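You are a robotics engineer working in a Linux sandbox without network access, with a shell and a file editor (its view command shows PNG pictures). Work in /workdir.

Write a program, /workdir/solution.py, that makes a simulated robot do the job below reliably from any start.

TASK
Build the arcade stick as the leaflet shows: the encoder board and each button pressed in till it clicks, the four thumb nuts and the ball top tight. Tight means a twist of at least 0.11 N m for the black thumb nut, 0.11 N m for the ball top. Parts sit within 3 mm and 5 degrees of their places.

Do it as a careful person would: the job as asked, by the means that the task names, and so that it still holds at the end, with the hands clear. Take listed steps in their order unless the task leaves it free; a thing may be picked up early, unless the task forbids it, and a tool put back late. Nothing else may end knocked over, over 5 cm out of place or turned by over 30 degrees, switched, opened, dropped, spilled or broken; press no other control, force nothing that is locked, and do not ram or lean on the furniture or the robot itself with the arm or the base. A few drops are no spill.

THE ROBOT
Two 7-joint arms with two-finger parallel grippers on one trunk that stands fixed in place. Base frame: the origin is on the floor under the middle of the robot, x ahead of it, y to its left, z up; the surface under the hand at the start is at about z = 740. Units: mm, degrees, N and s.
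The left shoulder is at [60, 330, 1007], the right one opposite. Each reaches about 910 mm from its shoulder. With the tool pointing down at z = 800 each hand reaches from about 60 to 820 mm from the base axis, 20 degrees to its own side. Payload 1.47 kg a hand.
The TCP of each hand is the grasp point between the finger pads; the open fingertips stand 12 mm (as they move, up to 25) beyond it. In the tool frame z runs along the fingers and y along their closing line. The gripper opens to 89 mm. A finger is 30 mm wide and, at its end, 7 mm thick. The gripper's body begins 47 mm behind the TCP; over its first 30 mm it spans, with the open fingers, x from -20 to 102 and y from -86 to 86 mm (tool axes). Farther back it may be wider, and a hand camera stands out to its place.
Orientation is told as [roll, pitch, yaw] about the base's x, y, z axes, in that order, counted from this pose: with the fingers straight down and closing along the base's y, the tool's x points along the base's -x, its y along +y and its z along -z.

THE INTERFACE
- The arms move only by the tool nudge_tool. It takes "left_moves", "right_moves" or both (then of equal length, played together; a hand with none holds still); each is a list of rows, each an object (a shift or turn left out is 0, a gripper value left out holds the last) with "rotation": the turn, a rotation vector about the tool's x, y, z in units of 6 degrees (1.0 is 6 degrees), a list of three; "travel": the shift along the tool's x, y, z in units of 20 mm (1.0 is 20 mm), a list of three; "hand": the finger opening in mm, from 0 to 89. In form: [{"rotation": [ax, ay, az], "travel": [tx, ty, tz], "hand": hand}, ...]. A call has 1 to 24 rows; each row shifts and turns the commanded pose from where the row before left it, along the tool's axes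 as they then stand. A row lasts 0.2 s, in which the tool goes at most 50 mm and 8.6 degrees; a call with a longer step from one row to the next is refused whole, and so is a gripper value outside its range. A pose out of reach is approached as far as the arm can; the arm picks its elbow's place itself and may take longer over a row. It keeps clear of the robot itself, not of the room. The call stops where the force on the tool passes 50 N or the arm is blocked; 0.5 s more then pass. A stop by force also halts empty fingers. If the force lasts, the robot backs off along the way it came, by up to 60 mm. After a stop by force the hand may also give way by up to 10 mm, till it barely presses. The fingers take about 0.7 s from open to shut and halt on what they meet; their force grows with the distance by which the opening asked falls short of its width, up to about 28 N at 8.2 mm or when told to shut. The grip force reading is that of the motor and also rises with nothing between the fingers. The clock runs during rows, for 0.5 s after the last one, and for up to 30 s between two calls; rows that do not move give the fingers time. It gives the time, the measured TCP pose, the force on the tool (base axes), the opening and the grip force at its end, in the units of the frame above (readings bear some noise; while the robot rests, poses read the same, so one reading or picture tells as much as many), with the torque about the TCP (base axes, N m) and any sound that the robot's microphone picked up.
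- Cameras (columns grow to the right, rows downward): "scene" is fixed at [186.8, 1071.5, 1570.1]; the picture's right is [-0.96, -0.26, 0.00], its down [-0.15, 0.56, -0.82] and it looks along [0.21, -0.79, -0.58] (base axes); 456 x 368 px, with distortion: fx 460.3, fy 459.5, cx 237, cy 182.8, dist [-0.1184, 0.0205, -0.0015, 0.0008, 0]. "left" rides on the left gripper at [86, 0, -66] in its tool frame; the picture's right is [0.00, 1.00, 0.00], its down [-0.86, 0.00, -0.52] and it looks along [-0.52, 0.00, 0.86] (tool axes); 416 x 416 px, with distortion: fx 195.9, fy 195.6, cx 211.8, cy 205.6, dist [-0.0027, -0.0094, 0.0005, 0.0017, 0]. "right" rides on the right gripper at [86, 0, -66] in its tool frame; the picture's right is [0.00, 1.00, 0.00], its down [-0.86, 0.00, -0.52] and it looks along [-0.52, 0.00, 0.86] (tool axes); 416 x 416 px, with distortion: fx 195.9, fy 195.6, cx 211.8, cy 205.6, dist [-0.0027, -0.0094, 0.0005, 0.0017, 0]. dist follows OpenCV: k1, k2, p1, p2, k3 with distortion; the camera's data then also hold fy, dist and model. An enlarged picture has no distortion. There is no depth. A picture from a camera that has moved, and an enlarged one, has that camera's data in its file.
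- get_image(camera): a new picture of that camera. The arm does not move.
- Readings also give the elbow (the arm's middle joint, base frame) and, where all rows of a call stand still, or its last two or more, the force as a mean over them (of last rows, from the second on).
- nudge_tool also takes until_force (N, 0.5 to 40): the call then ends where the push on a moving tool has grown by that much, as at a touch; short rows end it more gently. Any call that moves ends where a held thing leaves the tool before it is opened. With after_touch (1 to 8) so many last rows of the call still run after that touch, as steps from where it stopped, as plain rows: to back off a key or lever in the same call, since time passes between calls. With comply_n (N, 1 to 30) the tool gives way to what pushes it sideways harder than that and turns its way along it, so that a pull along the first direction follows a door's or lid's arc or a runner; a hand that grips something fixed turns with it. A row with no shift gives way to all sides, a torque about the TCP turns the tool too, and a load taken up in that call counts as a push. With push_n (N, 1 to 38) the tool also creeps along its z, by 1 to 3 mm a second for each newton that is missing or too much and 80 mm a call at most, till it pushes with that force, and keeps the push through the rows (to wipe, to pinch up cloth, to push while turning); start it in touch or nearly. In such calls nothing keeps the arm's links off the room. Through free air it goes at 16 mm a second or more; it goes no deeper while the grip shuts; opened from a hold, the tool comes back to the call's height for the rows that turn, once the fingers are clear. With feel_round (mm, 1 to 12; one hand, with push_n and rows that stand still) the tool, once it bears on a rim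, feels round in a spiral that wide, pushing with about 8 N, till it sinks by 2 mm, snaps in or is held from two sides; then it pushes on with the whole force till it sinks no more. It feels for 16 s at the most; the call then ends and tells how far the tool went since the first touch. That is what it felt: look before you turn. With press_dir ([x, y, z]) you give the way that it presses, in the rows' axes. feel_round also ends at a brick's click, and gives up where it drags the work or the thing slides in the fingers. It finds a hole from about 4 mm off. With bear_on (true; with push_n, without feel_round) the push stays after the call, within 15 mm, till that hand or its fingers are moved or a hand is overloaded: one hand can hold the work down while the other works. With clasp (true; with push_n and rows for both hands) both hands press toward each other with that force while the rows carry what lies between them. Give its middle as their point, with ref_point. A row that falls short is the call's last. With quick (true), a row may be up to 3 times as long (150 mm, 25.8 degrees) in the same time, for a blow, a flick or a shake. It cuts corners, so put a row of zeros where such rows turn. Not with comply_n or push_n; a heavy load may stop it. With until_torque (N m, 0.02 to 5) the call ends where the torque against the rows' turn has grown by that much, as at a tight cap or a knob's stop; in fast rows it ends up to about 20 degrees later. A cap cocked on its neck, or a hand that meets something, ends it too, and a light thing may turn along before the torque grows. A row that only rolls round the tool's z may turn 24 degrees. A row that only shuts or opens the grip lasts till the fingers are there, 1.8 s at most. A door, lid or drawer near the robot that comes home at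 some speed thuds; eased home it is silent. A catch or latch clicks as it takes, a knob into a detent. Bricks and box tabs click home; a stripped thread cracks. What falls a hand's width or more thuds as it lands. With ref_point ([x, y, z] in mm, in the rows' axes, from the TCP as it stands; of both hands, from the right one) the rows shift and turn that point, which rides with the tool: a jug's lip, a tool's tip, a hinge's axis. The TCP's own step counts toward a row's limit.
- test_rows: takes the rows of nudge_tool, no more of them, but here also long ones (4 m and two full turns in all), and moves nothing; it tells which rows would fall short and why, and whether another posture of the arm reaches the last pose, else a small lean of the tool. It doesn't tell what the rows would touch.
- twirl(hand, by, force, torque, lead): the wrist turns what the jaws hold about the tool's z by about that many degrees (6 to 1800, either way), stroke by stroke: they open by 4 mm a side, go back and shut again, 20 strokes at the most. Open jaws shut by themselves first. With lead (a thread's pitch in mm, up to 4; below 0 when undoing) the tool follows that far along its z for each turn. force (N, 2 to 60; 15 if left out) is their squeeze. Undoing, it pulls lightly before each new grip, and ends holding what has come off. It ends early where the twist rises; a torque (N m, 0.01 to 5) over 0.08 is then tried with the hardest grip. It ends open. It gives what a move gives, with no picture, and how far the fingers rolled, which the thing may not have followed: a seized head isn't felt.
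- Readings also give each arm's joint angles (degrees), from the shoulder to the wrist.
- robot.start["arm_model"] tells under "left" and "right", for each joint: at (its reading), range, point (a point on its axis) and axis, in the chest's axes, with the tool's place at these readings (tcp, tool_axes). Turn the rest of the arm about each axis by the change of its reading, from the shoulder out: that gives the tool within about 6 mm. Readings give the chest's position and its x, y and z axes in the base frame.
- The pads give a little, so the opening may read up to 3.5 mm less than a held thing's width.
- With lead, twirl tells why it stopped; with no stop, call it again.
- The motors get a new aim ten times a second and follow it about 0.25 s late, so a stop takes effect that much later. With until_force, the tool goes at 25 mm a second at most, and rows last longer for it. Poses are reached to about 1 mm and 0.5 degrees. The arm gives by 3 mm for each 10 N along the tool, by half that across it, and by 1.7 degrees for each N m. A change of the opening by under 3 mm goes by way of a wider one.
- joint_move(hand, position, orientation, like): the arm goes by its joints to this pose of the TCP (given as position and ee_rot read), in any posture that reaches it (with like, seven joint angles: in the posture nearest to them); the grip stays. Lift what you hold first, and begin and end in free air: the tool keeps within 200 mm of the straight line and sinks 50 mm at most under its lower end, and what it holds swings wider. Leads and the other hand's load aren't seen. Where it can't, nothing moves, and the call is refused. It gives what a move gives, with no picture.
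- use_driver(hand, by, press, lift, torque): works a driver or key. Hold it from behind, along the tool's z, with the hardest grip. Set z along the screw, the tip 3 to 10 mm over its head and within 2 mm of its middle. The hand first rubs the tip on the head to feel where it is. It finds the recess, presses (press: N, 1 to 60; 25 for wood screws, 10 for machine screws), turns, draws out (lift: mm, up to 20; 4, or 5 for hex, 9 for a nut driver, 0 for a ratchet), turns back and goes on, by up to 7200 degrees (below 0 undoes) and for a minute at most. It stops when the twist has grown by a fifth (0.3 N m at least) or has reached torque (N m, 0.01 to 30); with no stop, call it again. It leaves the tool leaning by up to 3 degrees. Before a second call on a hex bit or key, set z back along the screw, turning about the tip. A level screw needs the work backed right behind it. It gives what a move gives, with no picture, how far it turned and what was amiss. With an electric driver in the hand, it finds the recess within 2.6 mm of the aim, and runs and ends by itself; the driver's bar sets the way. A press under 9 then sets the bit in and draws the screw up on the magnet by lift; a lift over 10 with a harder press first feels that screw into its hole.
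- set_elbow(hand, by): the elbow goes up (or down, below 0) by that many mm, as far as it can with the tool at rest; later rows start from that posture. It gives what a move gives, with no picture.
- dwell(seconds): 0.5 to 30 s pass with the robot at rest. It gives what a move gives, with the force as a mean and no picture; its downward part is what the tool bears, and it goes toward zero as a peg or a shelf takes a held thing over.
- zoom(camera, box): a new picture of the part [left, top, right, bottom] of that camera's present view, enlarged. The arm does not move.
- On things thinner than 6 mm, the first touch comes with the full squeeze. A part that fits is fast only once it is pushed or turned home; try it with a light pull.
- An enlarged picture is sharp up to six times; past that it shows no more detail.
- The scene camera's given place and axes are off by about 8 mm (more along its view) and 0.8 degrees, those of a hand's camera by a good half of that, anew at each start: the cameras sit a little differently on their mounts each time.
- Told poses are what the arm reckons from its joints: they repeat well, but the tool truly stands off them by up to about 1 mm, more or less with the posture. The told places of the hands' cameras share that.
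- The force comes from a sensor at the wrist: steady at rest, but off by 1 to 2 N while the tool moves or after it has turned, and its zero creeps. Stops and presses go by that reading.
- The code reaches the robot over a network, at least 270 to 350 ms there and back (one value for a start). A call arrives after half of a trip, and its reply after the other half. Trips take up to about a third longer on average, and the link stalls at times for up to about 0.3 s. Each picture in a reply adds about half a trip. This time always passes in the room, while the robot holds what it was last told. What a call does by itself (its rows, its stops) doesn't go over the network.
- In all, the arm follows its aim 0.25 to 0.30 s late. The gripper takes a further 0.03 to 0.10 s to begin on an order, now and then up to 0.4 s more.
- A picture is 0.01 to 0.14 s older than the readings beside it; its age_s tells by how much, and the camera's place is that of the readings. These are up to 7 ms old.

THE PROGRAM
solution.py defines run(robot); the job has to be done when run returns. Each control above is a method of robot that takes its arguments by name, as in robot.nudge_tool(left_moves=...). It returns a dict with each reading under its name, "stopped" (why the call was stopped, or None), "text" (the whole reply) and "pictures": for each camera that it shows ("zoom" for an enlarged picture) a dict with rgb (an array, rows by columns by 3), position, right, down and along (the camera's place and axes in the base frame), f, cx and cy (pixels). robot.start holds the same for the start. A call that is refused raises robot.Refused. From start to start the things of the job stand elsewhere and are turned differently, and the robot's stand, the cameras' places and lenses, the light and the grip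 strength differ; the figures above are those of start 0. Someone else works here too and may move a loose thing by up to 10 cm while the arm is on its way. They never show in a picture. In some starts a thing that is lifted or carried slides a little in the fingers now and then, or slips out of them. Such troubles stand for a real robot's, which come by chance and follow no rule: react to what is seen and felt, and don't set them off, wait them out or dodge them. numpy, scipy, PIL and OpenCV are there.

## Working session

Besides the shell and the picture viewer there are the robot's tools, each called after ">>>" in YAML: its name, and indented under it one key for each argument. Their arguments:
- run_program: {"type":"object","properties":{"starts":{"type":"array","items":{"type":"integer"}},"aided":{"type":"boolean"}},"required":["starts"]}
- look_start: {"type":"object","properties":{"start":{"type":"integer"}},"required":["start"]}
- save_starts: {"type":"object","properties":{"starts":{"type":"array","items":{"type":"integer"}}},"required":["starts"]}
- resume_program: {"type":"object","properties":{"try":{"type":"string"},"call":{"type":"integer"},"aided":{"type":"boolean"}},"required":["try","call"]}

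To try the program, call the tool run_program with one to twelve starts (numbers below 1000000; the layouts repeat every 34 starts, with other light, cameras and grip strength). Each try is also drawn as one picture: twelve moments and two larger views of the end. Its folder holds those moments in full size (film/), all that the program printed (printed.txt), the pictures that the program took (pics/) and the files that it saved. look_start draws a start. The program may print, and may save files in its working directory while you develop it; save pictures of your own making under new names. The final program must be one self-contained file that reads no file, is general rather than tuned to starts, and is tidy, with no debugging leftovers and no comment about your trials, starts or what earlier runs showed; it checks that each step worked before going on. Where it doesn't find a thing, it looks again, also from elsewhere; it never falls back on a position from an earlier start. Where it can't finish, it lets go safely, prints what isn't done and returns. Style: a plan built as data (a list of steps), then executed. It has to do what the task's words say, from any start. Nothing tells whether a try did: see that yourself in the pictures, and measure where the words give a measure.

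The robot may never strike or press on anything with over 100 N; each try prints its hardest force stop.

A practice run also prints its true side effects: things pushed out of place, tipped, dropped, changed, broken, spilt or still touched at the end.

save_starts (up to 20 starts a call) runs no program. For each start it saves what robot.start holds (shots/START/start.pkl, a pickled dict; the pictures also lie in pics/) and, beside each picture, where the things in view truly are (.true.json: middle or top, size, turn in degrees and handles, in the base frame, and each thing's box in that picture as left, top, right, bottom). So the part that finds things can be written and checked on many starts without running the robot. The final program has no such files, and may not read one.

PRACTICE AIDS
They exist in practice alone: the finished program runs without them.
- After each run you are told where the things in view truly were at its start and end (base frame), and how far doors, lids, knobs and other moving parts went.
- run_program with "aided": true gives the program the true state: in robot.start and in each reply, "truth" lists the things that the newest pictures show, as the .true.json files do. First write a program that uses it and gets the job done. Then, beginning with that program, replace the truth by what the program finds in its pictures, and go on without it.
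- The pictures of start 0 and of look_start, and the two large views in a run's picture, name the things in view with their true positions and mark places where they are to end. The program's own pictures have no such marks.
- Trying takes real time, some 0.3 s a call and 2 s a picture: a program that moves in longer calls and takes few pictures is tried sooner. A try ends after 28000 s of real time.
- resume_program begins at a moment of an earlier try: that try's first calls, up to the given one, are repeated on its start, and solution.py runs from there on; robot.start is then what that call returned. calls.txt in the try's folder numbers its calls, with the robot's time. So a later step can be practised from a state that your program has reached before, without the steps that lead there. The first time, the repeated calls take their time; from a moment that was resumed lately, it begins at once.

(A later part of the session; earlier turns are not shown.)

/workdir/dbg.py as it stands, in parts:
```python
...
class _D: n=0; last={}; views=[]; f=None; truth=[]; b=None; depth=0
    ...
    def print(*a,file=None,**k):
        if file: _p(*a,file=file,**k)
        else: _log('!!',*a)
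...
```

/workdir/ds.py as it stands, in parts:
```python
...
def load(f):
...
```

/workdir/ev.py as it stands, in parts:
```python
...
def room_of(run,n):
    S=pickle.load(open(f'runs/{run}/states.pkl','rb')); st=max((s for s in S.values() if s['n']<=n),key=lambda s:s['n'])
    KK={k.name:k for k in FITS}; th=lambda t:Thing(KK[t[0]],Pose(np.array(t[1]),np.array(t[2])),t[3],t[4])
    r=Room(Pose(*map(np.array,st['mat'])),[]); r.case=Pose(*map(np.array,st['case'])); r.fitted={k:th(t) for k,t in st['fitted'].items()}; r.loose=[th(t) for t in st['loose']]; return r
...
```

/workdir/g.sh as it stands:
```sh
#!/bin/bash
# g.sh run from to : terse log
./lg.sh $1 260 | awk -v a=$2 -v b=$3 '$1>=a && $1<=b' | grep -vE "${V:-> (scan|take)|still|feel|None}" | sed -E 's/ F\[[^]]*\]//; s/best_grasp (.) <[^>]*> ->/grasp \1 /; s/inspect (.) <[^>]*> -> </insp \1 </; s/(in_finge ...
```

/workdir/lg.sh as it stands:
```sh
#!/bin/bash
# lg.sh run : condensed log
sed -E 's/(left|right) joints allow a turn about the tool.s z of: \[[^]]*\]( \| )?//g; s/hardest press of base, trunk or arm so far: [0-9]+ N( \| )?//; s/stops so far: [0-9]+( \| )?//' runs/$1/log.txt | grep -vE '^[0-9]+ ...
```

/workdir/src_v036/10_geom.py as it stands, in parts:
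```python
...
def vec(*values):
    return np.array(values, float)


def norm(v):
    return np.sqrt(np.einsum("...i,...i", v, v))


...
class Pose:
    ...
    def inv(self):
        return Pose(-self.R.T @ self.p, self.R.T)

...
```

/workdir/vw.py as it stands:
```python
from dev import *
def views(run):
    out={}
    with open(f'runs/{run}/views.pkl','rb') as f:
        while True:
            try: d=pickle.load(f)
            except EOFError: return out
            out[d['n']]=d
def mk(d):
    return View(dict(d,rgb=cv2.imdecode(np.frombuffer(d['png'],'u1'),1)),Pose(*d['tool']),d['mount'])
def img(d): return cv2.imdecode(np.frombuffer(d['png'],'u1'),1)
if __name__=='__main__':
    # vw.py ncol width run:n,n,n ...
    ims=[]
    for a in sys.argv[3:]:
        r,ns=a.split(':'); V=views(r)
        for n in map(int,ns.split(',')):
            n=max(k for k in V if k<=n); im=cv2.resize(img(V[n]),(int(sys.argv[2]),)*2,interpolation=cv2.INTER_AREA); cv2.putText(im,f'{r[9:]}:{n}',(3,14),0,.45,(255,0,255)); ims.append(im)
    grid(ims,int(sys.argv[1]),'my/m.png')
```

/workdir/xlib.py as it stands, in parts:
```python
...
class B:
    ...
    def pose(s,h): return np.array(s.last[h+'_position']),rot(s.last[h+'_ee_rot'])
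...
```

View /workdir/my/m.png

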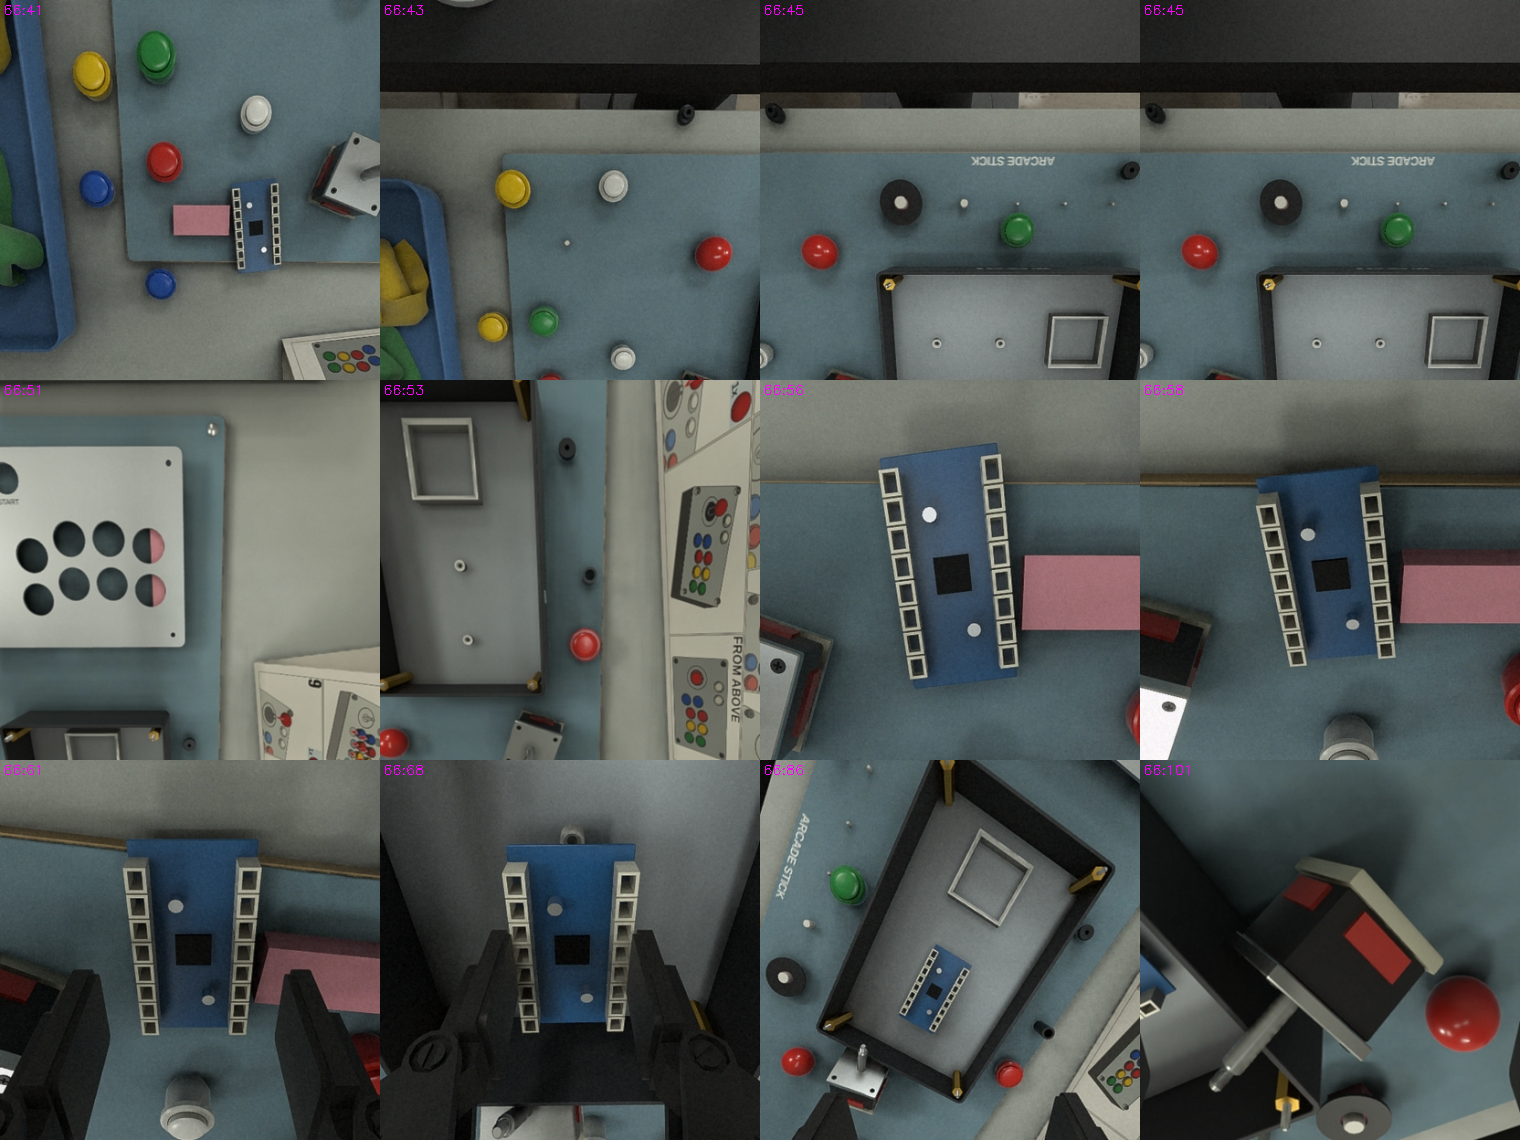

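```bash
cd /workdir && export OMP_NUM_THREADS=1 OPENBLAS_NUM_THREADS=1; cat > miss.py <<'E'
# parts that were not among the likely things after the survey
from ev import *
import glob,json
for run in sorted(r for r in os.listdir('runs') if r[:3] in sys.argv[1:]):
    S=pickle.load(open(f'runs/{run}/states.pkl','rb')); st=min(S.values(),key=lambda s:s['n']); room=room_of(run,st['n'])
    N=int(run.split('start')[1])%34; T={}
    for f in glob.glob(f'shots/{N}/**/*.true.json',recursive=True):
        d=json.load(open(f)); d=d if isinstance(d,list) else d.get('things',d)
        for t in d: T[tuple(np.round(t['centre']))]=t
    picks=[]; first=False
    for l in open(f'runs/{run}/log.txt'):
        if '=====' in l: first=True
        m=re.match(r'(\d+) \d+s take (.) <(\w*) (\w+) \[([^]]*)\]',l)
        if m and first and m[4] in('ball','small'): picks.append((m[4],vec(*map(float,m[5].split())))); first=False
    out=[]
    for name,p in [(t['name'],vec(*t['centre'])) for t in T.values()]+picks:
        near=[t for t in room.loose if norm((t.pose.p-p)[:2])<14]
        if not any(t in room.likely for t in near): out.append(f"{name} {room.mat.inv(p)[:2].round().astype(int)} {[(t.kind.name[:6],round(t.score,2)) for t in near]}")
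    print(run,N,len(room.likely),'; '.join(out))
E
python3 miss.py 029 031 036
```

```text
Traceback (most recent call last):
  File "/workdir/miss.py", line 4, in <module>
    for run in sorted(r for r in os.listdir('runs') if r[:3] in sys.argv[1:]):
                                 ^^
NameError: name 'os' is not defined. Did you forget to import 'os'?
```

```bash
cd /workdir && cat src/65_handler.py src/30_know.py
```

```text
# ---------------------------------------------------------------- handling parts

MEETING = (-20, -215, 140)      # where one hand passes a part to the other, in the mat's frame


def from_above(held):
    return held.kind is BALL or held.pose.axis[2] < -0.55


def has_free_end(held):
    axis = np.abs(held.pose.axis)
    return bool(held.kind.profile) and (axis[2] > 0.99 or (axis[0] > 0.7 and held.pose.p[0] < 2.5 - PAD))


def sits_straight(held, fit):
    """Whether a held part is in line with the tool, and in its middle if it is to be screwed on."""
    return angle(held.pose.axis, -Z) < 3.5 and abs(held.pose.inv.p[:2]).max() < (2 if fit.lead else 13)


def most_upright(arm):
    """The held part's axes when it is as upright as it can be without the hand reaching under it."""
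    held, hand = arm.held, hand_points(round(arm.opening))[0]
    for lean in (60, BALL_TILT, 15)[held.kind is BALL:] if from_above(held) else ():
        tool = swing(TOOL_DOWN @ held.pose.axis, Z, lean) @ TOOL_DOWN
        if (hand @ tool[2]).min() > (held.hull @ tool[2]).min() - 5:
            return tool @ held.pose.R
    return TOOL_DOWN @ held.pose.R


class Handler(Finder):
    """Picks loose parts up, turns them the right way up, carries them and sets them down."""

    def __init__(self, robot):
        super().__init__(robot)
        self.failed_grasps = []
        self.doubted = []       # places at which the last look before a grasp missed the part
        self.attempt = 0        # how often the present step has failed

    def pick(self, thing, *places, may_clear=True):
        """Takes the thing with the arm that suits the places, and returns that arm."""
        choices = []
        for arm in self.by_reach(thing.pose.p, *places):
            grasp = best_grasp(arm, thing, self.room.blocks(thing), self.failed_grasps)
            if grasp:
                choices.append((grasp.cost + 4 * len(choices), arm, grasp))
            if grasp and grasp.cost < 5:
                break
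        if not choices:
            raise Trouble(f"the {thing.kind.name} is out of reach")
        _, arm, grasp = min(choices, key=lambda choice: choice[0])
        if may_clear and self.clear_way(thing, grasp.pose, grasp.opening):
            return self.pick(thing, *places, may_clear=False)
        if grasp.gap < -9:
            self.room.empty.append(thing.pose.p)
            self.room.forget(thing)
            raise Missing(f"there is no room for the fingers round the {thing.kind.name}", thing.pose.p)
        back = -grasp.pose.axis
        depth = min(thing.kind.size[2], 24) + 6
        self.failed_grasps.append(grasp.pose)
        self.travel(self.use(arm), grasp.pose + back * depth, thing, grasp.opening)
        if arm.feel(grasp.pose + back * depth, step=5, force=4) > 3:
            raise Missing(f"the way to the {thing.kind.name} is blocked", thing.pose.p)
        self.check_still_there(arm, thing)
        arm.home_in(grasp.pose + back * (depth - 2))
        if arm.feel(grasp.pose, step=2.5, force=3) > grasp.slack:
            raise Missing(f"the fingers met something beside the {thing.kind.name}", thing.pose.p)
        # A washer that lies flat is caught by the very tips, and a hard grip would squeeze it out.
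        arm.take(thing, grasp.width, lightly=thing.kind is WASHER and grasp.gap < 0)
        self.failed_grasps.pop()
        self.room.forget(thing)
        free = arm.aim + self.room.overhang(thing)
        arm.go(free + Z * 3, free + Z * 24, step=6)
        return arm

    def check_still_there(self, arm, thing):
        """A last look before the grasp, unless the thing is hidden or such a look has been wrong about it."""
        view = arm.look(thing.pose.p, 60 + max(thing.kind.size))
        if self.room.hides(thing, view.pose.p) or any(norm(place - thing.pose.p) < 2.5 for place in self.doubted):
            return
        seen = refine([view], thing, LEVEL, (2.5, 1.6, 0.9))
        if seen.score < 0.25 or norm(seen.pose.p - thing.pose.p) > 3.5:
            self.doubted.append(thing.pose.p)
            self.failed_grasps.pop()
            raise Missing(f"the {thing.kind.name} is no longer where it was seen", thing.pose.p)

    def clear_way(self, target, pose, opening):
        """Moves a part away that would be under the hand; tells whether there was one."""
        for guess in self.room.likely:
            if guess is not target and clearance(guess.blocks, pose, opening) < 1:
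                thing = self.confirm(guess)
                if thing and thing.kind is not PANEL and clearance(thing.blocks, pose, opening) < 1:
                    self.set_down(self.turn_upright(self.pick(thing, may_clear=False)), away_from=pose.p)
                return True
        return False

    def carry(self, arm, pose):
        """Takes the held part to the pose, or just above it, low and slowly so that it cannot fall far."""
        if arm.aim.axis[2] > -0.5:
            self.travel(arm, self.under(arm, arm.aim))
        room, start = self.room, arm.aim
        blocks = room.blocks() + [room.box((-900, 900), (-900, 900), MAT + 29)]
        low = [block for block in blocks if block.top < room.case.p[2] + 140]
        short, least = turn_of(pose.R @ start.R.T), min(0, clearance(room.blocks(), start, arm.opening)) - 2
        changes = [short] + [short - 360 * unit(short)] * bool(norm(short) > 80)
        ways = room.ways(start.p, pose.p, np.mean(arm.held.kind.size[:2]) / 2)
        for way, change in itertools.product(ways[:8], changes):
            shares = np.linspace(0, 1, max(len(way), int(norm(change) / 8) + 2))
            points = np.transpose([np.interp(shares, np.linspace(0, 1, len(way)), values) for values in way.T])
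            poses = [Pose(point, turn(change * share) @ start.R) for point, share in zip(points, shares)]
            poses = low_over(low, poses, arm)
            clear = (clearance(blocks, at, arm.opening) > least for at in poses)
            if arm.effort(*poses[::2], pose) < np.inf and all(clear):
                if arm.move(*poses, pose + Z * max(0, poses[-1].p[2] - pose.p[2]), step=17):
                    return
                room.changed.append(arm.pose.p)
                break
        self.travel(arm, pose)

    @staticmethod
    def under(arm, pose):
        """The pose with the fingers down, near the mat, from which the hand rises most easily to the given one."""
        poses = sorted((Pose(pose.p - Z * 150, down(yaw)) for yaw in range(0, 360, 45)), key=pose.turn_to)
        return next((low for low in poses if arm.effort(low, low + Z * 100) < np.inf), poses[0])

    def check_hold(self, arm, slack=5):
        """Makes sure that the part still sits in the fingers as it was taken, to that many degrees."""
        held = arm.held
        expected = replace(held, pose=arm.pose @ held.pose)
        seen = in_fingers(arm.look(expected.pose.p, 45 + 1.2 * max(held.kind.size)), expected)
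        if seen.score > 0.4 and (norm(seen.pose.p - expected.pose.p) > 2.2 or seen.pose.turn_to(expected.pose) > slack):
            arm.held = replace(held, pose=arm.pose.inv @ seen.pose)
            raise Trouble(f"the {held.kind.name} has slid in the fingers")

    def turn_upright(self, arm):
        """Passes a round part with a free end from hand to hand till one holds it from above; returns that arm."""
        while has_free_end(arm.held) and not from_above(arm.held):
            arm = self.hand_over(arm)
        return arm

    def hold_out(self, giver):
        """Holds the part's free end toward the other hand: returns that hand's axes for taking it, and the part."""
        held, side, meeting = giver.held, -giver.side, self.room.mat(MEETING)
        end_on = abs(held.pose.axis[2]) > 0.7
        axes = turn(X * 90 * side) @ down(180) if end_on else down(90 * side)
        pose = Pose(meeting - axes @ held.pose.p, axes)
        self.carry(giver, self.under(giver, pose))
        self.travel(giver, pose)
        self.check_hold(giver, 10)
        part = replace(held, pose=giver.pose @ held.pose)
        out = part.pose.axis * np.sign(part.pose.axis[1]) * side
        return swing(Y * side, out) @ turn(X * -90 * side) @ down(180 - 90 * side), part

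    def hand_over(self, giver):
        axes, part = self.hold_out(giver)
        taker, out = self.other(giver), -axes[:, 2]
        width = part.kind.width(np.sign(out @ part.pose.axis))
        goal = Pose(part.pose(Z * part.kind.waist) + out * (HAND_GAP + fingertip(width)), axes)
        self.travel(taker, goal + out * 85, opening=max(width + 10, 38))
        try:
            taker.home_in(goal + out * 40, goal + out * 22, step=15)
            if taker.feel(goal, step=2, force=3) > 1.8:
                raise Trouble("the hands could not meet")
            taker.take(part, width)
        except Trouble:
            taker.grip(width + 10)
            taker.go(goal + out * 85, step=15)
            raise
        giver.release(12)
        giver.go(giver.aim + out * -85, step=15)
        return self.use(taker)

    def look_under(self, arm):
        """Shows the underside of a held ball to the other hand's camera, to learn where its hole is."""
        axes, ball = self.hold_out(arm)
        viewer = self.other(arm)
        self.travel(viewer, Pose(ball.pose.p - axes @ [30, 0, 110], axes), opening=80)
        seen = with_hole([viewer.look(ball.pose.p, 90)], ball)
        if not seen or angle(seen.pose.axis, ball.pose.axis) > 8:
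            arm.held = replace(ball, pose=arm.pose.inv @ (seen.pose if seen else ball.pose.varied(FREE[3] * 90)))
        self.park(viewer)

    def goal_for(self, arm, place, turns, rise=0.0, wrist_free=False):
        """The tool's pose that puts the held part in the place, turned by any of these; None if there is none."""
        blocks, options = self.room.blocks(), []
        for yaw in turns:
            goal = place.turned(turn(Z * yaw), place.p) @ arm.held.pose.inv
            cost = arm.effort(self.room.above(goal, arm.held), goal)
            if cost < np.inf and clearance(self.room.columns, goal, arm.opening) > 5:
                cost += goal.turn_to(arm.pose) + 3 * wrist_free * abs(arm.chain.solve(goal)[6])
                options.append((cost + 20 * max(0, 4 - clearance(blocks, goal + Z * rise, arm.opening + 8)), goal))
        return min(options, key=lambda option: option[0])[1] if options else None

    def free_spot(self, near, away_from):
        """A place on the mat with room round it that both arms reach."""
        room = self.room
        spots = room.mat(grid_of((160, 16), (380, 16), 0) + [-25, 0, MAT])
        space = np.min([block.aside(spots) for block in room.obstacles() + room.grounds[:1]]
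                       + [10 - room.grounds[1].aside(spots)], axis=0)
        for arm in self.arms:
            space -= np.maximum(0, np.abs(norm((spots - arm.chain.shoulder)[:, :2]) - 460) - 200)
        if away_from is not None:
            space = np.minimum(space, norm(spots - away_from) - 70)
        return spots[np.argmax(np.minimum(space, 60) - norm(spots - near) / 50)]

    def set_down(self, arm, away_from=None):
        """Sets the held part on a free place of the mat: upright if it can, else with its top toward the robot."""
        held, turns, axes = arm.held, np.arange(0, 360, 30), most_upright(arm)
        if held.kind is LEVER and axes[2, 2] < 0.8:
            turns = turns[np.abs(wrap(turns + heading(axes[:, 2]))) > 110]
        place = Pose(self.free_spot(arm.pose.p, away_from) - Z * (held.kind.hull @ axes[2]).min(), axes)
        goal = self.goal_for(arm, place, turns)
        if goal is None:
            raise Trouble(f"there is no place to set the {held.kind.name} down")
        self.carry(self.use(arm), goal + Z * 30)
        arm.feel(goal + Z * 14, step=5, force=3)
        arm.feel(goal + Z * -8, step=1.5)
        self.room.settle(replace(held, pose=arm.pose @ held.pose))
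        arm.release(10)
        self.rise(arm)

    def fetch(self, step):
        """Takes up a part for the step so that it can be fitted: returns the arm and its pose at the seat."""
        seat, fit = self.room.case @ step.seat, step.fit
        for handled in range(7):
            thing = self.find(step.kind, step.colour, seat.p)
            if thing.kind is BALL and (handled or self.attempt) and angle(thing.pose.axis, Z) < 1:
                self.look_round(thing)
            arm = self.pick(thing, seat.p)
            if thing.kind is BALL and self.attempt and sits_straight(arm.held, fit):
                self.look_under(arm)
            if sits_straight(arm.held, fit):
                turns = range(0, 360, step.kind.symmetry or 15)
                if goal := self.goal_for(arm, self.room.case @ arm.skew @ step.seat, turns, fit.deepest, fit.lead > 0):
                    return arm, goal
            self.set_down(self.turn_upright(arm))
        raise Trouble(f"the {step.kind.name} could not be taken the right way")

    def recover(self):
        """Frees both hands and lifts them clear; what they hold is set down on the mat."""
        for arm in sorted(self.arms, key=lambda arm: bool(arm.held)):
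            if arm.held:
                self.set_down(arm)
            elif not arm.parked:
                arm.release(5 if arm.opening > 3 else 0)
                self.rise(arm)


# ---------------------------------------------------------------- recognising parts

FREE = np.eye(6)
LEVEL = FREE[[0, 1, 5]]
HUES = {"red": 0, "yellow": 50, "green": 130, "blue": 222}
SURE = 1.0          # the score of a part that has been seen closely
SMALL_PARTS = (LARGE, BALL, SMALL, NUT, SLEEVE)


@dataclass(eq=False)
class Thing:
    kind: Kind
    pose: Pose
    colour: str = ""
    score: float = 0.0

    @property
    def hull(self):
        return self.pose(self.kind.hull)

    @property
    def foot(self):
        return vec(*self.pose.p[:2], self.hull[:, 2].min())

    @property
    def blocks(self):
        top = Pose(vec(*self.pose.p[:2], self.hull[:, 2].max()), turn(Z * self.pose.yaw))
        if self.kind.profile or self.lies:
            return [Block(top, radius=norm((self.hull - top.p)[:, :2]).max())]
        return [Block(top, vec(*self.kind.size[:2]) / 2)] + [Block(top + Z * 44, radius=5)] * (self.kind is LEVER)

    @property
    def lies(self):
        return abs(self.pose.axis[2]) < 0.5

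    def is_over(self, level):
        """Whether it may rest on that level; what leans may hang over the level's edge."""
        return (self.pose.p[2] if self.kind.leans else self.foot[2] + 9) > level

    def matches(self, kind, colour):
        return self.kind is kind and colour in ("", self.colour)

    def overlaps(self, other):
        return any(a.blocks[0].aside(b.pose.p) < min(b.kind.size[0] / 3, 5) for a, b in ((self, other), (other, self)))


def doubt(thing):
    return -thing.score


def grid_of(*ranges):
    """All combinations of values; a range is 0 or (half its width, its step)."""
    axes = [np.arange(-(r[0] // r[1]), r[0] // r[1] + 1) * r[1] if r else [0.0] for r in ranges]
    return np.stack(np.meshgrid(*axes), -1).reshape(-1, len(ranges))


def best_change(views, thing, changes):
    """The thing after that one of the changes of its pose with which its edges match the views best."""
    turns = Rotation.from_rotvec(changes[:, 3:], degrees=True).as_matrix() if changes[:, 3:].any() else None
    scores = 0
    for view in views:
        edges = placed(thing.kind.edges(view, thing.pose), thing.pose)
        uv, normal = view.trace(edges)
        if turns is None:
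            uv = uv + (view.project(thing.pose.p + changes[:, :3]) - view.project(thing.pose.p))[:, None]
        else:
            turned = (edges[:, :3] - thing.pose.p) @ turns.transpose(0, 2, 1)
            uv = view.project(turned + thing.pose.p + changes[:, None, :3])
        scores = scores + sample(view.grain, uv).reshape(len(uv), -1) @ doubled(normal).ravel() / len(edges)
    return replace(thing, pose=thing.pose.varied(changes[scores.argmax()]), score=scores.max() / len(views))


def refine(views, thing, freedom, reaches=(1.6, 0.9, 0.6)):
    """Fits the thing's edges to the views along the rows of freedom; the score is the share that is found."""
    pose = thing.pose
    for reach in reaches:
        parts = []
        for view in views:
            edges, scale = placed(thing.kind.edges(view, pose), pose), view.scale(pose.p)
            found, normal, seen = match_edges(view, edges, max(1.5, reach * scale))
            trust = seen * np.clip(4 * (sample(view.grain, found) * doubled(normal)).sum(1) - 0.5, 0, 1)
            points, normal = edges[:, :3], normal / max(1.0, 0.4 * scale)
            moves = freedom[:, None, :3] + np.cross(np.radians(freedom[:, None, 3:]), points - pose.p)
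            uv = view.project(points)
            slopes = ((view.project(points + moves) - uv) * normal).sum(2).T
            parts.append((slopes, ((found - uv) * normal).sum(1), trust))
        slopes, misses, trust = map(np.concatenate, zip(*parts))
        x = np.zeros(len(freedom))
        for slack in (3 * reach, 2 * reach, reach, reach):
            weighted = slopes.T * trust / (1 + ((misses - slopes @ x) / slack) ** 2)
            x = np.linalg.solve(weighted @ slopes + 0.02 * np.eye(len(x)), weighted @ misses)
        shares = [np.mean(trust * np.exp(-(misses - slopes @ x) ** 2)) for slopes, misses, trust in parts]
        pose = pose.varied(x @ freedom)
    return replace(thing, pose=pose, score=(np.mean(shares) + np.min(shares)) / 2)


def depth_ways(views, thing):
    """Shifts along the first view's sight line and across both sight lines, and the two ways to lean."""
    first, second = (unit(thing.pose.p - view.pose.p) for view in views)
    return vec([*first, 0, 0, 0], [*unit(np.cross(first, second)), 0, 0, 0], *FREE[3:5])


def leaning(views, thing):
    """Finds the height and the lean of a thing that roughly fits the first of two views."""
    thing = best_change(views, thing, grid_of((30, 2), 0, (24, 4), (24, 4)) @ depth_ways(views, thing))
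    thing = best_change(views, thing, grid_of((3, 1), (3, 1), (3, 1), 0, 0, (3, 1.5)))
    return refine(views, thing, FREE, (2.5, 1.6, 0.9, 0.6))


def resting(views, thing, levels):
    """Finds the height of a thing that fits the first of two views, which may disagree a little sideways."""
    first, second, ways = views[0], copy.copy(views[1]), depth_ways(views, thing)
    moved = best_change([second], thing, grid_of((26, 0.7), (2, 0.25), 0, 0) @ ways)
    slack = ways[1, :3] * ((moved.pose.p - thing.pose.p) @ ways[1, :3])
    second.pose += -slack
    thing = refine([first, second], replace(moved, pose=moved.pose + -slack), FREE[[0, 1, 2, 5]])
    rise = min((level - thing.foot[2] for level in levels), key=abs, default=99)
    if abs(rise) > 2.2:
        return replace(thing, score=0.7 * thing.score)
    return replace(thing, pose=Pose(first.on_level(first.project(thing.pose.p), thing.pose.p[2] + rise), thing.pose.R))


def recognise(views, kinds, foot, levels=(), reach=10.0):
    """The best guess at what rests near foot. With two views, guesses that rest on one of the levels go first."""
    first, guesses = views[0], []
    step = np.clip(3 / first.scale(foot), 0.8, 1.4)
    shifts = grid_of((reach, step), (reach, step), 0, 0, 0, 0)
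    for kind in kinds:
        rough = sorted((best_change([first], Thing(kind, rest + foot), shifts) for rest in kind.rests), key=doubt)
        best_of_tilt = {round(thing.pose.axis[2], 1): thing for thing in reversed(rough)}
        guesses += [refine([first], thing, FREE if kind.leans and len(views) == 1 else LEVEL, (2, 1))
                    for thing in dict.fromkeys([*rough[:3], *best_of_tilt.values()])]
    if len(views) == 2:
        things = [resting(views, thing, levels) for thing in guesses if not thing.kind.leans]
        if all(thing.score < 0.45 for thing in things):
            tilted = [leaning(views, thing) for thing in sorted(guesses, key=doubt)[:6] if thing.kind is not BALL]
            things += [replace(thing, score=thing.score * (0.75 if thing.kind.profile else 1)) for thing in tilted]
        guesses = [replace(thing, score=thing.score * thing.is_over(min(levels, default=0))) for thing in things]
    return coloured(first, min(guesses, key=doubt))


def coloured(view, thing):
    """The thing with its colour named; it loses its score if its kind cannot look so."""
    kind = thing.kind
    if kind is BOARD:
        return replace(thing, score=thing.score * (1 if shows_chip(view, thing.pose) else 0.7))
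    colour = colour_at(view, thing.pose.p, 0.42 * min(kind.size[:2]))
    return replace(thing, colour=colour, score=thing.score * (colour in (kind.colours or [colour])))


def shows_chip(view, board):
    """Whether the board's middle is dark and its ends are blue, if only palely where they shine."""
    spots = (view.project(board(circle(0, y, -1.5, 4, 0, 8)[:, :3])) for y in (0, -24, 24))
    chip, *ends = (np.median(sample(view.rgb, spot), axis=0) for spot in spots)
    return all(blue > max(1.12 * red, 1.7 * chip[2]) for red, _, blue in ends)


def colour_at(view, point, radius):
    """Names the colour round a point by its richest pixels, or its tone by what lies about it."""
    uv, scale = view.project(point), view.scale(point)
    disc = np.vstack([circle(0, 0, 0, radius * share, 0, 16)[:, :2] for share in (0.4, 0.6, 0.8, 1)])
    pixels = sample(view.rgb, uv + disc * scale)
    richness = np.ptp(pixels, axis=1) / (pixels.max(1) + 25)
    if np.percentile(richness, 75) > 0.38:
        hue = cv2.cvtColor(pixels[richness >= np.median(richness)].mean(0)[None, None], cv2.COLOR_RGB2HSV)[0, 0, 0]
        return min(HUES, key=lambda name: abs(wrap(hue - HUES[name])))
    around = np.percentile(sample(view.gray, uv + circle(0, 0, 0, radius + 14, 0)[:, :2] * scale), 70)
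    return ("black", "gray", "white")[np.searchsorted([0.7, 1.05], np.median(pixels) / around)]


def blobs(view, z):
    """Places at height z where something small differs from its ground."""
    grid = ground_of(view, z, 2.0)
    uv = view.project(grid)
    top = np.uint8(np.minimum(sample(view.tones, uv), 255))
    places = []
    for window, spread in ((31, 4.5), (17, 2.0)):
        odd = np.minimum(norm(np.float32(top) - cv2.medianBlur(top, window)) / 30, 1)
        odd = cv2.GaussianBlur(odd, (0, 0), spread) * view.inside(uv, 6)
        for place in grid[(odd >= cv2.dilate(odd, np.ones((9, 9)))) & (odd > 0.22 + 0.012 * (31 - window))]:
            if all(norm(place - other) > 9 for other in places):
                places.append(place)
    return places


def lookalikes(colour):
    return [kind for kind in SMALL_PARTS if colour in kind.colours]


def stands_out(view, thing):
    """How far the thing differs from its ground on all sides, and that ground is plain: 0 to 1."""
    middle, ways = view.project(thing.pose.p), circle(0, 0, 0, 1, 0, 24)[:, :2]
    rim = view.project(thing.hull) - middle
    rim = rim[(rim @ ways.T).argmax(0)]
    inner = sample(view.tones, middle + 0.75 * rim)
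    outer = sample(view.tones, middle + rim + 6 * ways * view.scale(thing.pose.p))
    plain = (norm(outer[:, None] - outer) < 30).mean(1).max()
    return np.minimum(norm(inner - outer) / 14, 1).mean() ** 2 * (1 + plain) / 2


def small_thing(view, foot):
    """A guess at what a blob of the view is, by its colour and its edges."""
    thing = recognise([view], lookalikes(colour_at(view, foot + Z * 8, 7)), foot, reach=9)
    if thing.kind in (NUT, SLEEVE):
        thing.score *= stands_out(view, thing)
    return thing


def large_things(view, kind, feet):
    """Guesses at a large part in any of its poses, at the blobs that may belong to it."""
    places = []
    for foot in feet:
        likely = kind.profile or np.sum(norm(feet - foot) < 42) > 2
        new = all(norm(foot - place) > 16 for place in places)
        if likely and new and colour_at(view, foot + Z * 8, 7) in SINGLE_COLOURS.get(kind, ()):
            places.append(foot)
    return [recognise([view], [kind], place, reach=20) for place in places]


def single_thing(view, kind, level):
    """The best match in the view for a part that there is only one of, with its foot at that height."""
    middle = Pose(vec(*view.pose.p[:2], level + kind.size[2] / 2))
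    edges, pitch = kind.edges(view, middle), 4.0 if kind is PANEL else 2.0
    pose, _ = search_level(view, edges, middle.p[2] + np.median(edges[:, 2]), range(0, kind.symmetry or 1, 5), pitch)
    thing = Thing(kind, Pose(vec(*pose.p[:2], middle.p[2]), pose.R))
    return coloured(view, refine([view], thing, LEVEL, (2 * pitch, 2, 1)))


def fallen_panel(view, near):
    """The panel at any height and slant about that pose, sought in one plane after the other."""
    guesses, turned = [], copy.copy(view)
    for change in grid_of(0, 0, (48, 12), (24, 8), (24, 8), 0):
        plane = Pose(near.p, turn(Z * near.yaw)).varied(change)
        turned.pose = plane.inv @ view.pose
        pose, score = search_level(turned, PANEL.marks, 0, range(-25, 26, 5), 5.0)
        guesses.append(Thing(PANEL, plane @ pose, score=score))
    return min((refine([view], guess, FREE, (8, 6, 4, 2, 1)) for guess in sorted(guesses, key=doubt)[:12]), key=doubt)


def in_fingers(view, thing):
    """A held thing as its hand's camera sees it; its distance from the camera is taken on trust."""
    ray, closing = unit(thing.pose.p - view.pose.p), view.tool.R[:, 1]
    ways = vec([*np.cross(closing, ray), 0, 0, 0], [*closing, 0, 0, 0], [*ray, 0, 0, 0], [0, 0, 0, *closing])
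    ways[3] *= thing.kind is not BALL
    unmoved = refine([view], thing, ways)
    moved = best_change([view], thing, grid_of((12, 0.3), 0, (6, 3), 0) @ ways)
    moved = refine([view], best_change([view], moved, grid_of((3, 0.3), 0, (4, 2), (24, 3)) @ ways), ways)
    seen = moved if moved.score > unmoved.score + 0.05 else unmoved
    return replace(seen, pose=seen.pose + ray * ((thing.pose.p - seen.pose.p) @ ray))


def dark_spot(view, ball):
    """The direction from the ball's middle to the spot that looks most like its hole, and how dark that is."""
    ball = refine([view], ball, view.pose.R.T[:2] @ FREE[:3], (2.5, 1.6, 0.9))
    radius, spots = ball.kind.size[0] / 2, grid_of((68, 1.5), (68, 1.5), 0)
    facing = swing(Z, view.pose.p - ball.pose.p)
    turns = facing @ Rotation.from_rotvec(spots[norm(spots) < 68], degrees=True).as_matrix()

    def ring(span):
        ways = unit(circle(0, 0, radius, span, 0, 12)[:, :3])
        return sample(view.rgb, view.project(ball.pose.p + radius * ways @ turns.transpose(0, 2, 1))).T
    red, green, _ = ring(4.6)
    darkness = 1 - (ring(1.9)[0].mean(0) + 8) / (np.percentile(np.clip(2 * (red - green), 0, red), 20, axis=0) + 8)
    return turns[darkness.argmax(), :, 2], darkness.max()


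def with_hole(views, ball):
    """The ball with its axis through the hole that one of the views shows; None if they show none."""
    way, darkness = max((dark_spot(view, ball) for view in views), key=lambda spot: spot[1])
    return replace(ball, pose=Pose(ball.pose.p, swing(-Z, way))) if darkness > 0.22 else None
```

```bash
cd /workdir && export OMP_NUM_THREADS=1 OPENBLAS_NUM_THREADS=1; sed -i 's/import glob,json/import glob,json,os/' miss.py; python3 miss.py 029 031 036; cat src/15_kinds.py | sed -n 1,140p
```

```text
029_start34 0 24 lever unit [  57 -179] []
029_start35 1 25 large button [126 -84] []
029_start52 18 20 black thumb nut [-228 -188] [('thumb ', 0.44)]; small [-232 -229] [('small ', 0.4)]
029_start53 19 22 
029_start54 20 22 lever unit [ 100 -205] [('lever ', 0.51)]
029_start57 23 23 lever unit [  98 -185] [('lever ', 0.46)]; large button [  74 -365] [('large ', 0.45)]
029_start59 25 20 large button [ 135 -442] [('large ', 0.41)]
029_start60 26 25 
029_start61 27 20 shaft sleeve [125 -74] [('thumb ', 0.4)]; large button [ 171 -390] [('large ', 0.39)]
029_start63 29 26 
029_start64 30 23 
029_start65 31 23 
031_start128 26 24 
031_start36 2 22 
031_start37 3 22 black thumb nut [  3 305] []
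031_start39 5 29 
031_start41 7 24 
031_start45 11 21 
031_start49 15 24 large button [  37 -428] [('large ', 0.43)]
031_start51 17 26 lever unit [ 182 -366] [('shaft ', 0.36)]
031_start58 24 26 large button [-108 -442] [('ball t', 0.43)]
031_start62 28 21 
031_start81 13 23 
031_start89 21 26 
036_start38 4 22 
036_start40 6 23 
036_start42 8 25 
036_start43 9 22 shaft sleeve [-125 -314] [('thumb ', 0.37)]; small [  13 -442] []
036_start44 10 23 large button [-161 -442] [('large ', 0.44)]
036_start46 12 21 large button [125 -50] []
036_start48 14 21 black thumb nut [-228  124] []
036_start50 16 23 shaft sleeve [-189 -209] [('thumb ', 0.4)]
036_start56 22 23 
036_start66 32 22 lever unit [  68 -190] []
036_start67 33 24 lever unit [ 182 -385] [('lever ', 0.52)]; large button [-212 -342] [('large ', 0.44)]
036_start73 5 27 


# ---------------------------------------------------------------- the parts

@dataclass(eq=False)
class Kind:
    """A part's shape about its middle, with the case's axes as it is fitted."""
    name: str
    size: tuple
    marks: np.ndarray       # edge samples, beside the outline of a round part
    profile: tuple = ()     # (radius, z) of a round part, from its foot up
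    tilts: tuple = (0,)     # how it may lie, turned about its y
    symmetry: int = 0       # the turn after which it looks the same, if it is not round
    grip_z: tuple = ()      # the best and the highest place for the fingertips
    waist: float = 1.0      # where the fingertips of two hands meet when it is handed over
    leans: bool = False     # it rests at any slant
    colours: tuple = ()     # what its colour may be taken for
    side_marks: tuple = ()  # edge samples of its side, for when it has fallen over

    def width(self, end):
        """Its width between fingers that hold its top (end 1) or its foot (end -1)."""
        return max((2 * radius for radius, z in self.profile if (z - self.waist) * end > 0.6), default=self.size[0])

    @cached_property
    def hull(self):
        if self.profile:
            return np.vstack([circle(0, 0, z, radius, 0, 24)[:, :3] for radius, z in self.profile])
        return np.vstack([corners(self.size[0] / 2, self.size[1] / 2, s * self.size[2] / 2) for s in (-1, 1)])

    @cached_property
    def rests(self):
        """The poses in which it can rest on a level at height 0."""
        poses = []
        for tilt in self.tilts:
            for yaw in range(0, 360 if tilt % 180 else self.symmetry or 1, 4 if self.symmetry else 15):
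                axes = turn(Z * yaw) @ turn(Y * tilt)
                poses.append(Pose(-Z * (self.hull @ axes[2]).min(), axes))
        return poses

    def edges(self, view, pose):
        """Its edge samples that the view can see, in its own frame."""
        eye = pose.inv(view.pose.p)
        if self.side_marks and pose.axis[2] < 0.95 and angle(eye, -X) < 65:
            return np.vstack([*self.side_marks] + [self.marks] * bool(angle(eye, Z) < 60))
        if not self.profile:
            return self.marks
        return placed(self.outline(round(angle(eye, Z)), 1.2 ** round(np.log(norm(eye)) / np.log(1.2))),
                      Pose(np.zeros(3), turn(Z * heading(eye))))

    @cache
    def outline(self, slant, distance):
        """The edge samples of a round part, as seen from that many degrees off its axis toward x."""
        eye = turn(Y * slant) @ Z * distance
        if self is BALL:
            radius = self.size[0] / 2
            return placed(circle(0, 0, 0, radius / np.sqrt(1 - (radius / norm(eye)) ** 2), 0, 60),
                          Pose(np.zeros(3), swing(Z, eye)))
        outline = [circle(0, 0, z, radius, 0, 36) for radius, z in self.profile]
        for (r0, z0), (r1, z1) in zip(self.profile, self.profile[1:]):
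            cosine = (r0 + (r1 - r0) * (eye[2] - z0) / max(z1 - z0, 1e-3)) / max(norm(eye[:2]), 1e-3)
            for side in (-1, 1) if abs(cosine) < 1 else ():
                out = turn(Z * (heading(eye) + side * np.degrees(np.arccos(cosine))))[:, 0]
                outline.append(line(out * r0 + Z * z0, out * r1 + Z * z1, int(12 * (z1 - z0) / self.size[0])))
        outline = np.vstack(outline)
        marks = self.marks[self.in_the_open(self.marks, eye, -0.03)]
        return np.vstack([outline[self.in_the_open(outline, eye, 1)], marks])

    def in_the_open(self, edges, eye, until):
        """Whether the sight line to each sample misses the body, up to until times its size beyond it."""
        steps = np.linspace(-1, until, 70)[:, None, None] * max(self.size)
        points = edges[:, :3] + unit(edges[:, :3] - eye) * steps
        radii, heights = np.transpose(self.profile)
        return (norm(points[..., :2]) > np.interp(points[..., 2], heights, radii, 0, 0) - 0.15).all(0)


def rings(*circles):
    return np.vstack([circle(0, 0, z, radius, 0, count) for radius, z, count in circles])


def button(name, radius, colours):
    foot, flange, cap = radius - 2.9, radius + 1.6, radius - 2.4
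    profile = ((foot, -13), (radius - 0.2, -8), (radius - 0.2, 5.1), (flange, 5.2), (flange, 6.9),
               (cap, 7), (cap, 12), (radius - 9, 13))
    marks = rings((foot, -13, 32), (flange, 7.1, 32), (cap + 0.4, 8.2, 32))
    return Kind(name, (2 * flange, 2 * flange, 26), marks, profile, (0, 82, 137, 180),
                grip_z=(0.5, 6.1), colours=colours)


LARGE = button("large button", 15, tuple(LARGE_HOLES))
SMALL = button("small button", 12, ("white", "gray"))
NUT = Kind("thumb nut", (16, 16, 14), rings((2.2, 7, 12), (7.3, 7, 16), (2.2, -7, 12), (4.6, -7, 16)),
           ((4.6, -7), (4.6, -2.1), (7.5, -2), (7.8, 6.4), (7.3, 7)), (0, 54, 90, 180),
           grip_z=(-3, 1), waist=-1.7, colours=("black", "gray"))
SLEEVE = Kind("shaft sleeve", (14, 14, 33), rings((5, 16.5, 20), (5, -16.5, 20)), ((7, -16.5), (7, 16.5)),
              (0, 90), grip_z=(4, 9), colours=("black", "gray"))
WASHER = Kind("dust washer", (42, 42, 2), rings((7.6, 1, 14)), ((21, -1), (21, 1)), (0, 35),
              grip_z=(-3.5, -1.6), waist=0, colours=("black", "gray"))
BALL = Kind("ball top", (34.7, 34.7, 34.7), rings((17.3, 0, 40)),
            tuple((17.3 * np.cos(a), 17.3 * np.sin(a)) for a in np.linspace(-1.5, 1.5, 7)),
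            grip_z=(-9, -4), waist=-1, colours=("red",))
LEVER = Kind("lever unit", (52, 52, 48),
             np.vstack([rectangle(0, 0, 24, 26, 26, 0, 16)] + [circle(*c, 2.6, 0, 8) for c in corners(20, 20, 24.5)]),
             tilts=(0, 26, 58, 90, 108, 124), symmetry=90, grip_z=(10, 16),
             side_marks=(*(line(vec(-26, -26, z), vec(-26, 26, z), 10) for z in (-24, -17, 19, 23.5)),
                         *(line(vec(-24, y, -17), vec(-24, y, 19), 10) for y in (-24, 24)),
                         *(line(vec(0, y, 30), vec(0, y, 56), 8) for y in (-4.5, 4.5)),
                         placed(rectangle(-8.7, 0, 26, 5.7, 14, 0, 5, 1), Pose(np.zeros(3), turn(Y * -90)))))
BOARD = Kind("encoder board", (44, 88, 17),
             np.vstack([rectangle(0, 0, -0.8, 7, 7, 0, 6, 1)]
                       + [line(vec(-13, y, -1.8), vec(13, y, -1.8), 8) for y in (-44, 44)]
                       + [line(vec(x, -38, 8.5), vec(x, 38, 8.5), 16) for x in (-22, -15, 15, 22)]
                       + [line(vec(x - 3.5, y, 8.5), vec(x + 3.5, y, 8.5), 4) for x, y, _ in corners(18.5, 38)]),
             tilts=(0, 14, 46), symmetry=180, grip_z=(-0.5, 4), leans=True)
OPEN_CASE = Kind("open case", (170, 260, 0),
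                 np.vstack([rectangle(0, 0, 0, *np.subtract(CASE_HALF, wall), 0, 40, 12) for wall in (0, 3)]))
CLOSED_CASE = Kind("closed case", (170, 260, 0), rectangle(0, 0, 0, *CASE_HALF, 0, 40, 12))
LEVER_SEAT = Kind("lever's seat", (60, 60, 0), rectangle(*SHAFT, -33, 30, 30, 0), symmetry=360)
PANEL = Kind("button panel", (170, 260, 3),
             np.vstack([rectangle(0, 0, 1.5, *CASE_HALF, 0, 20, 12), circle(*SHAFT, 1.5, 11.7, 0, 20)]
                       + [circle(*hole, 1.5, 15, 0, 12) for holes in LARGE_HOLES.values() for hole in holes]
                       + [circle(*hole, 1.5, 12, 0, 20) for hole in SMALL_HOLES]), symmetry=360)

# For the parts that there is only one of: where they may lie level, and the colours that they show in any pose.
SINGLE_LEVELS = {PANEL: (MAT + 22, MAT + 4), LEVER: (MAT, TABLE), BOARD: (MAT + 3,),
                 WASHER: (MAT + 12.5, MAT - 4, DECK)}
SINGLE_COLOURS = {BOARD: ("black", "blue"), LEVER: ("black", "gray", "white", "red"), WASHER: ("black", "gray")}
```

```bash
cd /workdir && W=150 V='> (take)|None|feel' ./g.sh 036_start38 113 290 | head -110
```

```text
113 304s > move_case [432.5 104.7 806.1]y0.1t0
113 304s ===== button panel at (0, 0) cpu 106
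118 313s insp L <gray button [408.2 395.1 774.2] t0 0.91> 
128 335s sight [408.2 395.1 774.2]y90.1t0 -> < button [407.7 395. 775.2] t0 0.48> 
133 347s move [408.2 395.1 774.2]y90.1t0 -4.50 1 -> True 
134 349s move [408.2 395.1 784.2]y90.1t0 -4.50 2 -> True 
136 349s sight [408.2 395.1 784.2]y90.1t0 -> < button [408.9 396.2 783.5] t2 0.40> 
137 351s nudge_tool stopped in row 3 (right hand): the held thing left the tool
137 351s move [408.2 395.1 826.9]y90.1t0 -4.50 8 -> False 
139 351s sight [408.2 395.1 789.3]y90.1t0 -> < button [409. 393. 787.9] t2 0.08> 
140 354s move [408.2 395.1 774.2]y90.1t0 -4.50 4 -> False 
141 357s move [408.2 395.1 786.7]y90.1t0 7.00 1 -> True 
146 366s !! button panel at (0, 0): the panel is not between the hands
146 366s > recover 
150 372s > move_case [432.8 104.7 806.1]y0.2t0
150 372s > scan -23.80 290.43 290.00
156 399s insp L < button [407.8 391.7 774.5] t0 0.92> 
160 406s insp L <black thumb [401.9 289.5 758.1] t0 0.77> 
160 406s grasp L G([401.9 289.5 780.3]y-90.0t0 c2.4 gap1.5 o27) 
164 416s still (v164) [1.1 -0.8 0. ] 0.63
168 423s > set_down L
168 423s > carry L [520.4 -135. 810.9]y-120.0t0
180 450s insp L <gray button [408.1 391.6 774.6] t0 0.92> 
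190 472s sight [408.1 391.6 774.6]y89.9t0 -> < button [407.5 391.8 775. ] t0 0.45> 
195 484s move [408.1 391.6 774.6]y89.9t0 -4.50 1 -> True 
196 486s move [408.1 391.6 784.6]y89.9t0 -4.50 2 -> True 
198 486s sight [408.1 391.6 784.6]y89.9t0 -> < button [408. 391.7 784.1] t1 0.38> 
199 488s nudge_tool stopped in row 3 (right hand): the held thing left the tool
199 488s move [408.1 391.6 827.1]y89.9t0 -4.50 8 -> False 
201 488s sight [408.1 391.6 793.2]y89.9t0 -> < button [407.9 388.8 792.4] t2 0.09> 
202 490s move [408.1 391.6 774.6]y89.9t0 -4.50 4 -> False 
203 494s move [408.1 391.6 785.2]y89.9t0 7.00 1 -> True 
208 503s !! button panel at (0, 0): the panel is not between the hands
208 503s > recover 
212 509s > move_case [432.6 104.8 806.1]y0.1t0
212 509s > scan -23.84 287.00 290.00
218 534s insp L < button [407.7 387.2 774.3] t0 0.86> 
227 552s sight [407.7 387.2 774.3]y89.6t0 -> < button [407.7 386.6 774.8] t0 0.33> 
232 564s move [407.7 387.2 774.3]y89.6t0 -4.50 1 -> True 
233 567s move [407.7 387.2 784.3]y89.6t0 -4.50 2 -> True 
235 567s sight [407.7 387.2 784.3]y89.6t0 -> < button [408.6 387.3 784.1] t0 0.09> 
236 569s move [407.7 387.2 774.3]y89.6t0 -4.50 4 -> False 
237 572s move [407.7 387.2 782.7]y89.6t0 7.00 1 -> True 
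242 583s !! button panel at (0, 0): the panel is not between the hands
242 583s > recover 
246 589s > move_case [433. 104.9 806.1]y0.1t0
246 589s > scan -24.27 282.56 290.00
252 616s insp L < button [405.9 386.5 774.3] t0 0.86> 
261 635s sight [405.9 386.5 774.3]y83.3t0 -> < button [405.6 386.7 774.9] t0 0.39> 
266 647s move [405.9 386.5 774.3]y83.3t0 -4.50 1 -> True 
267 649s move [405.9 386.5 784.3]y83.3t0 -4.50 2 -> True 
269 649s sight [405.9 386.5 784.3]y83.3t0 -> < button [404.6 386.4 783.7] t2 0.31> 
270 652s move [405.9 386.5 827. ]y83.3t0 -4.50 8 -> True 
271 654s move [405.9 386.5 869.6]y83.3t0 -4.50 8 -> True 
272 656s move [411.3 330.2 869.6]y66.7t0 -4.50 8 -> True 
273 659s move [416.7 273.9 869.6]y50.1t0 -4.50 8 -> True 
274 661s move [422.2 217.5 869.6]y33.4t0 -4.50 8 -> True 
275 664s move [427.6 161.2 869.6]y16.8t0 -4.50 8 -> True 
276 666s move [433. 104.9 869.6]y0.1t0 -4.50 8 -> True 
278 666s sight [433. 104.9 869.6]y0.1t0 -> < button [433.2 105.4 870.2] t1 0.32> 
279 668s move [432.8 104.3 869.6]y1.7t1 -4.50 2 -> True 
280 671s move [432.8 104.3 829. ]y1.7t1 -4.50 5 -> True 
282 671s sight [432.8 104.3 829. ]y1.7t1 -> < button [433. 105.3 829.7] t0 0.40> 
283 673s move [432.8 103.9 829. ]y1.8t1 -4.50 2 -> True 
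284 674s move [432.8 103.9 820.9]y1.8t1 -4.50 2 -> True 
285 678s move [432.8 103.9 812.4]y1.8t1 -4.50 0.70 -> False 
286 681s move [432.8 103.9 815.2]y1.8t1 7.00 1 -> True 
```

```bash
cd /workdir && cat src/50_grasp.py | sed -n '/^class Hook/,$p' ; sed -n '/^class Clasp/q;p' src/50_grasp.py | tail -n 5 >/dev/null; grep -n 'class \|^def ' src/50_grasp.py
```

```text
12:class Grasp:
25:def lying_holds(thing):
41:def askew_holds(thing):
56:def upturned_holds(thing):
67:def holds(thing):
85:def best_grasp(arm, thing, blocks, failed):
109:def hook(side, roll, along, yaw):
117:class Clasp:
```

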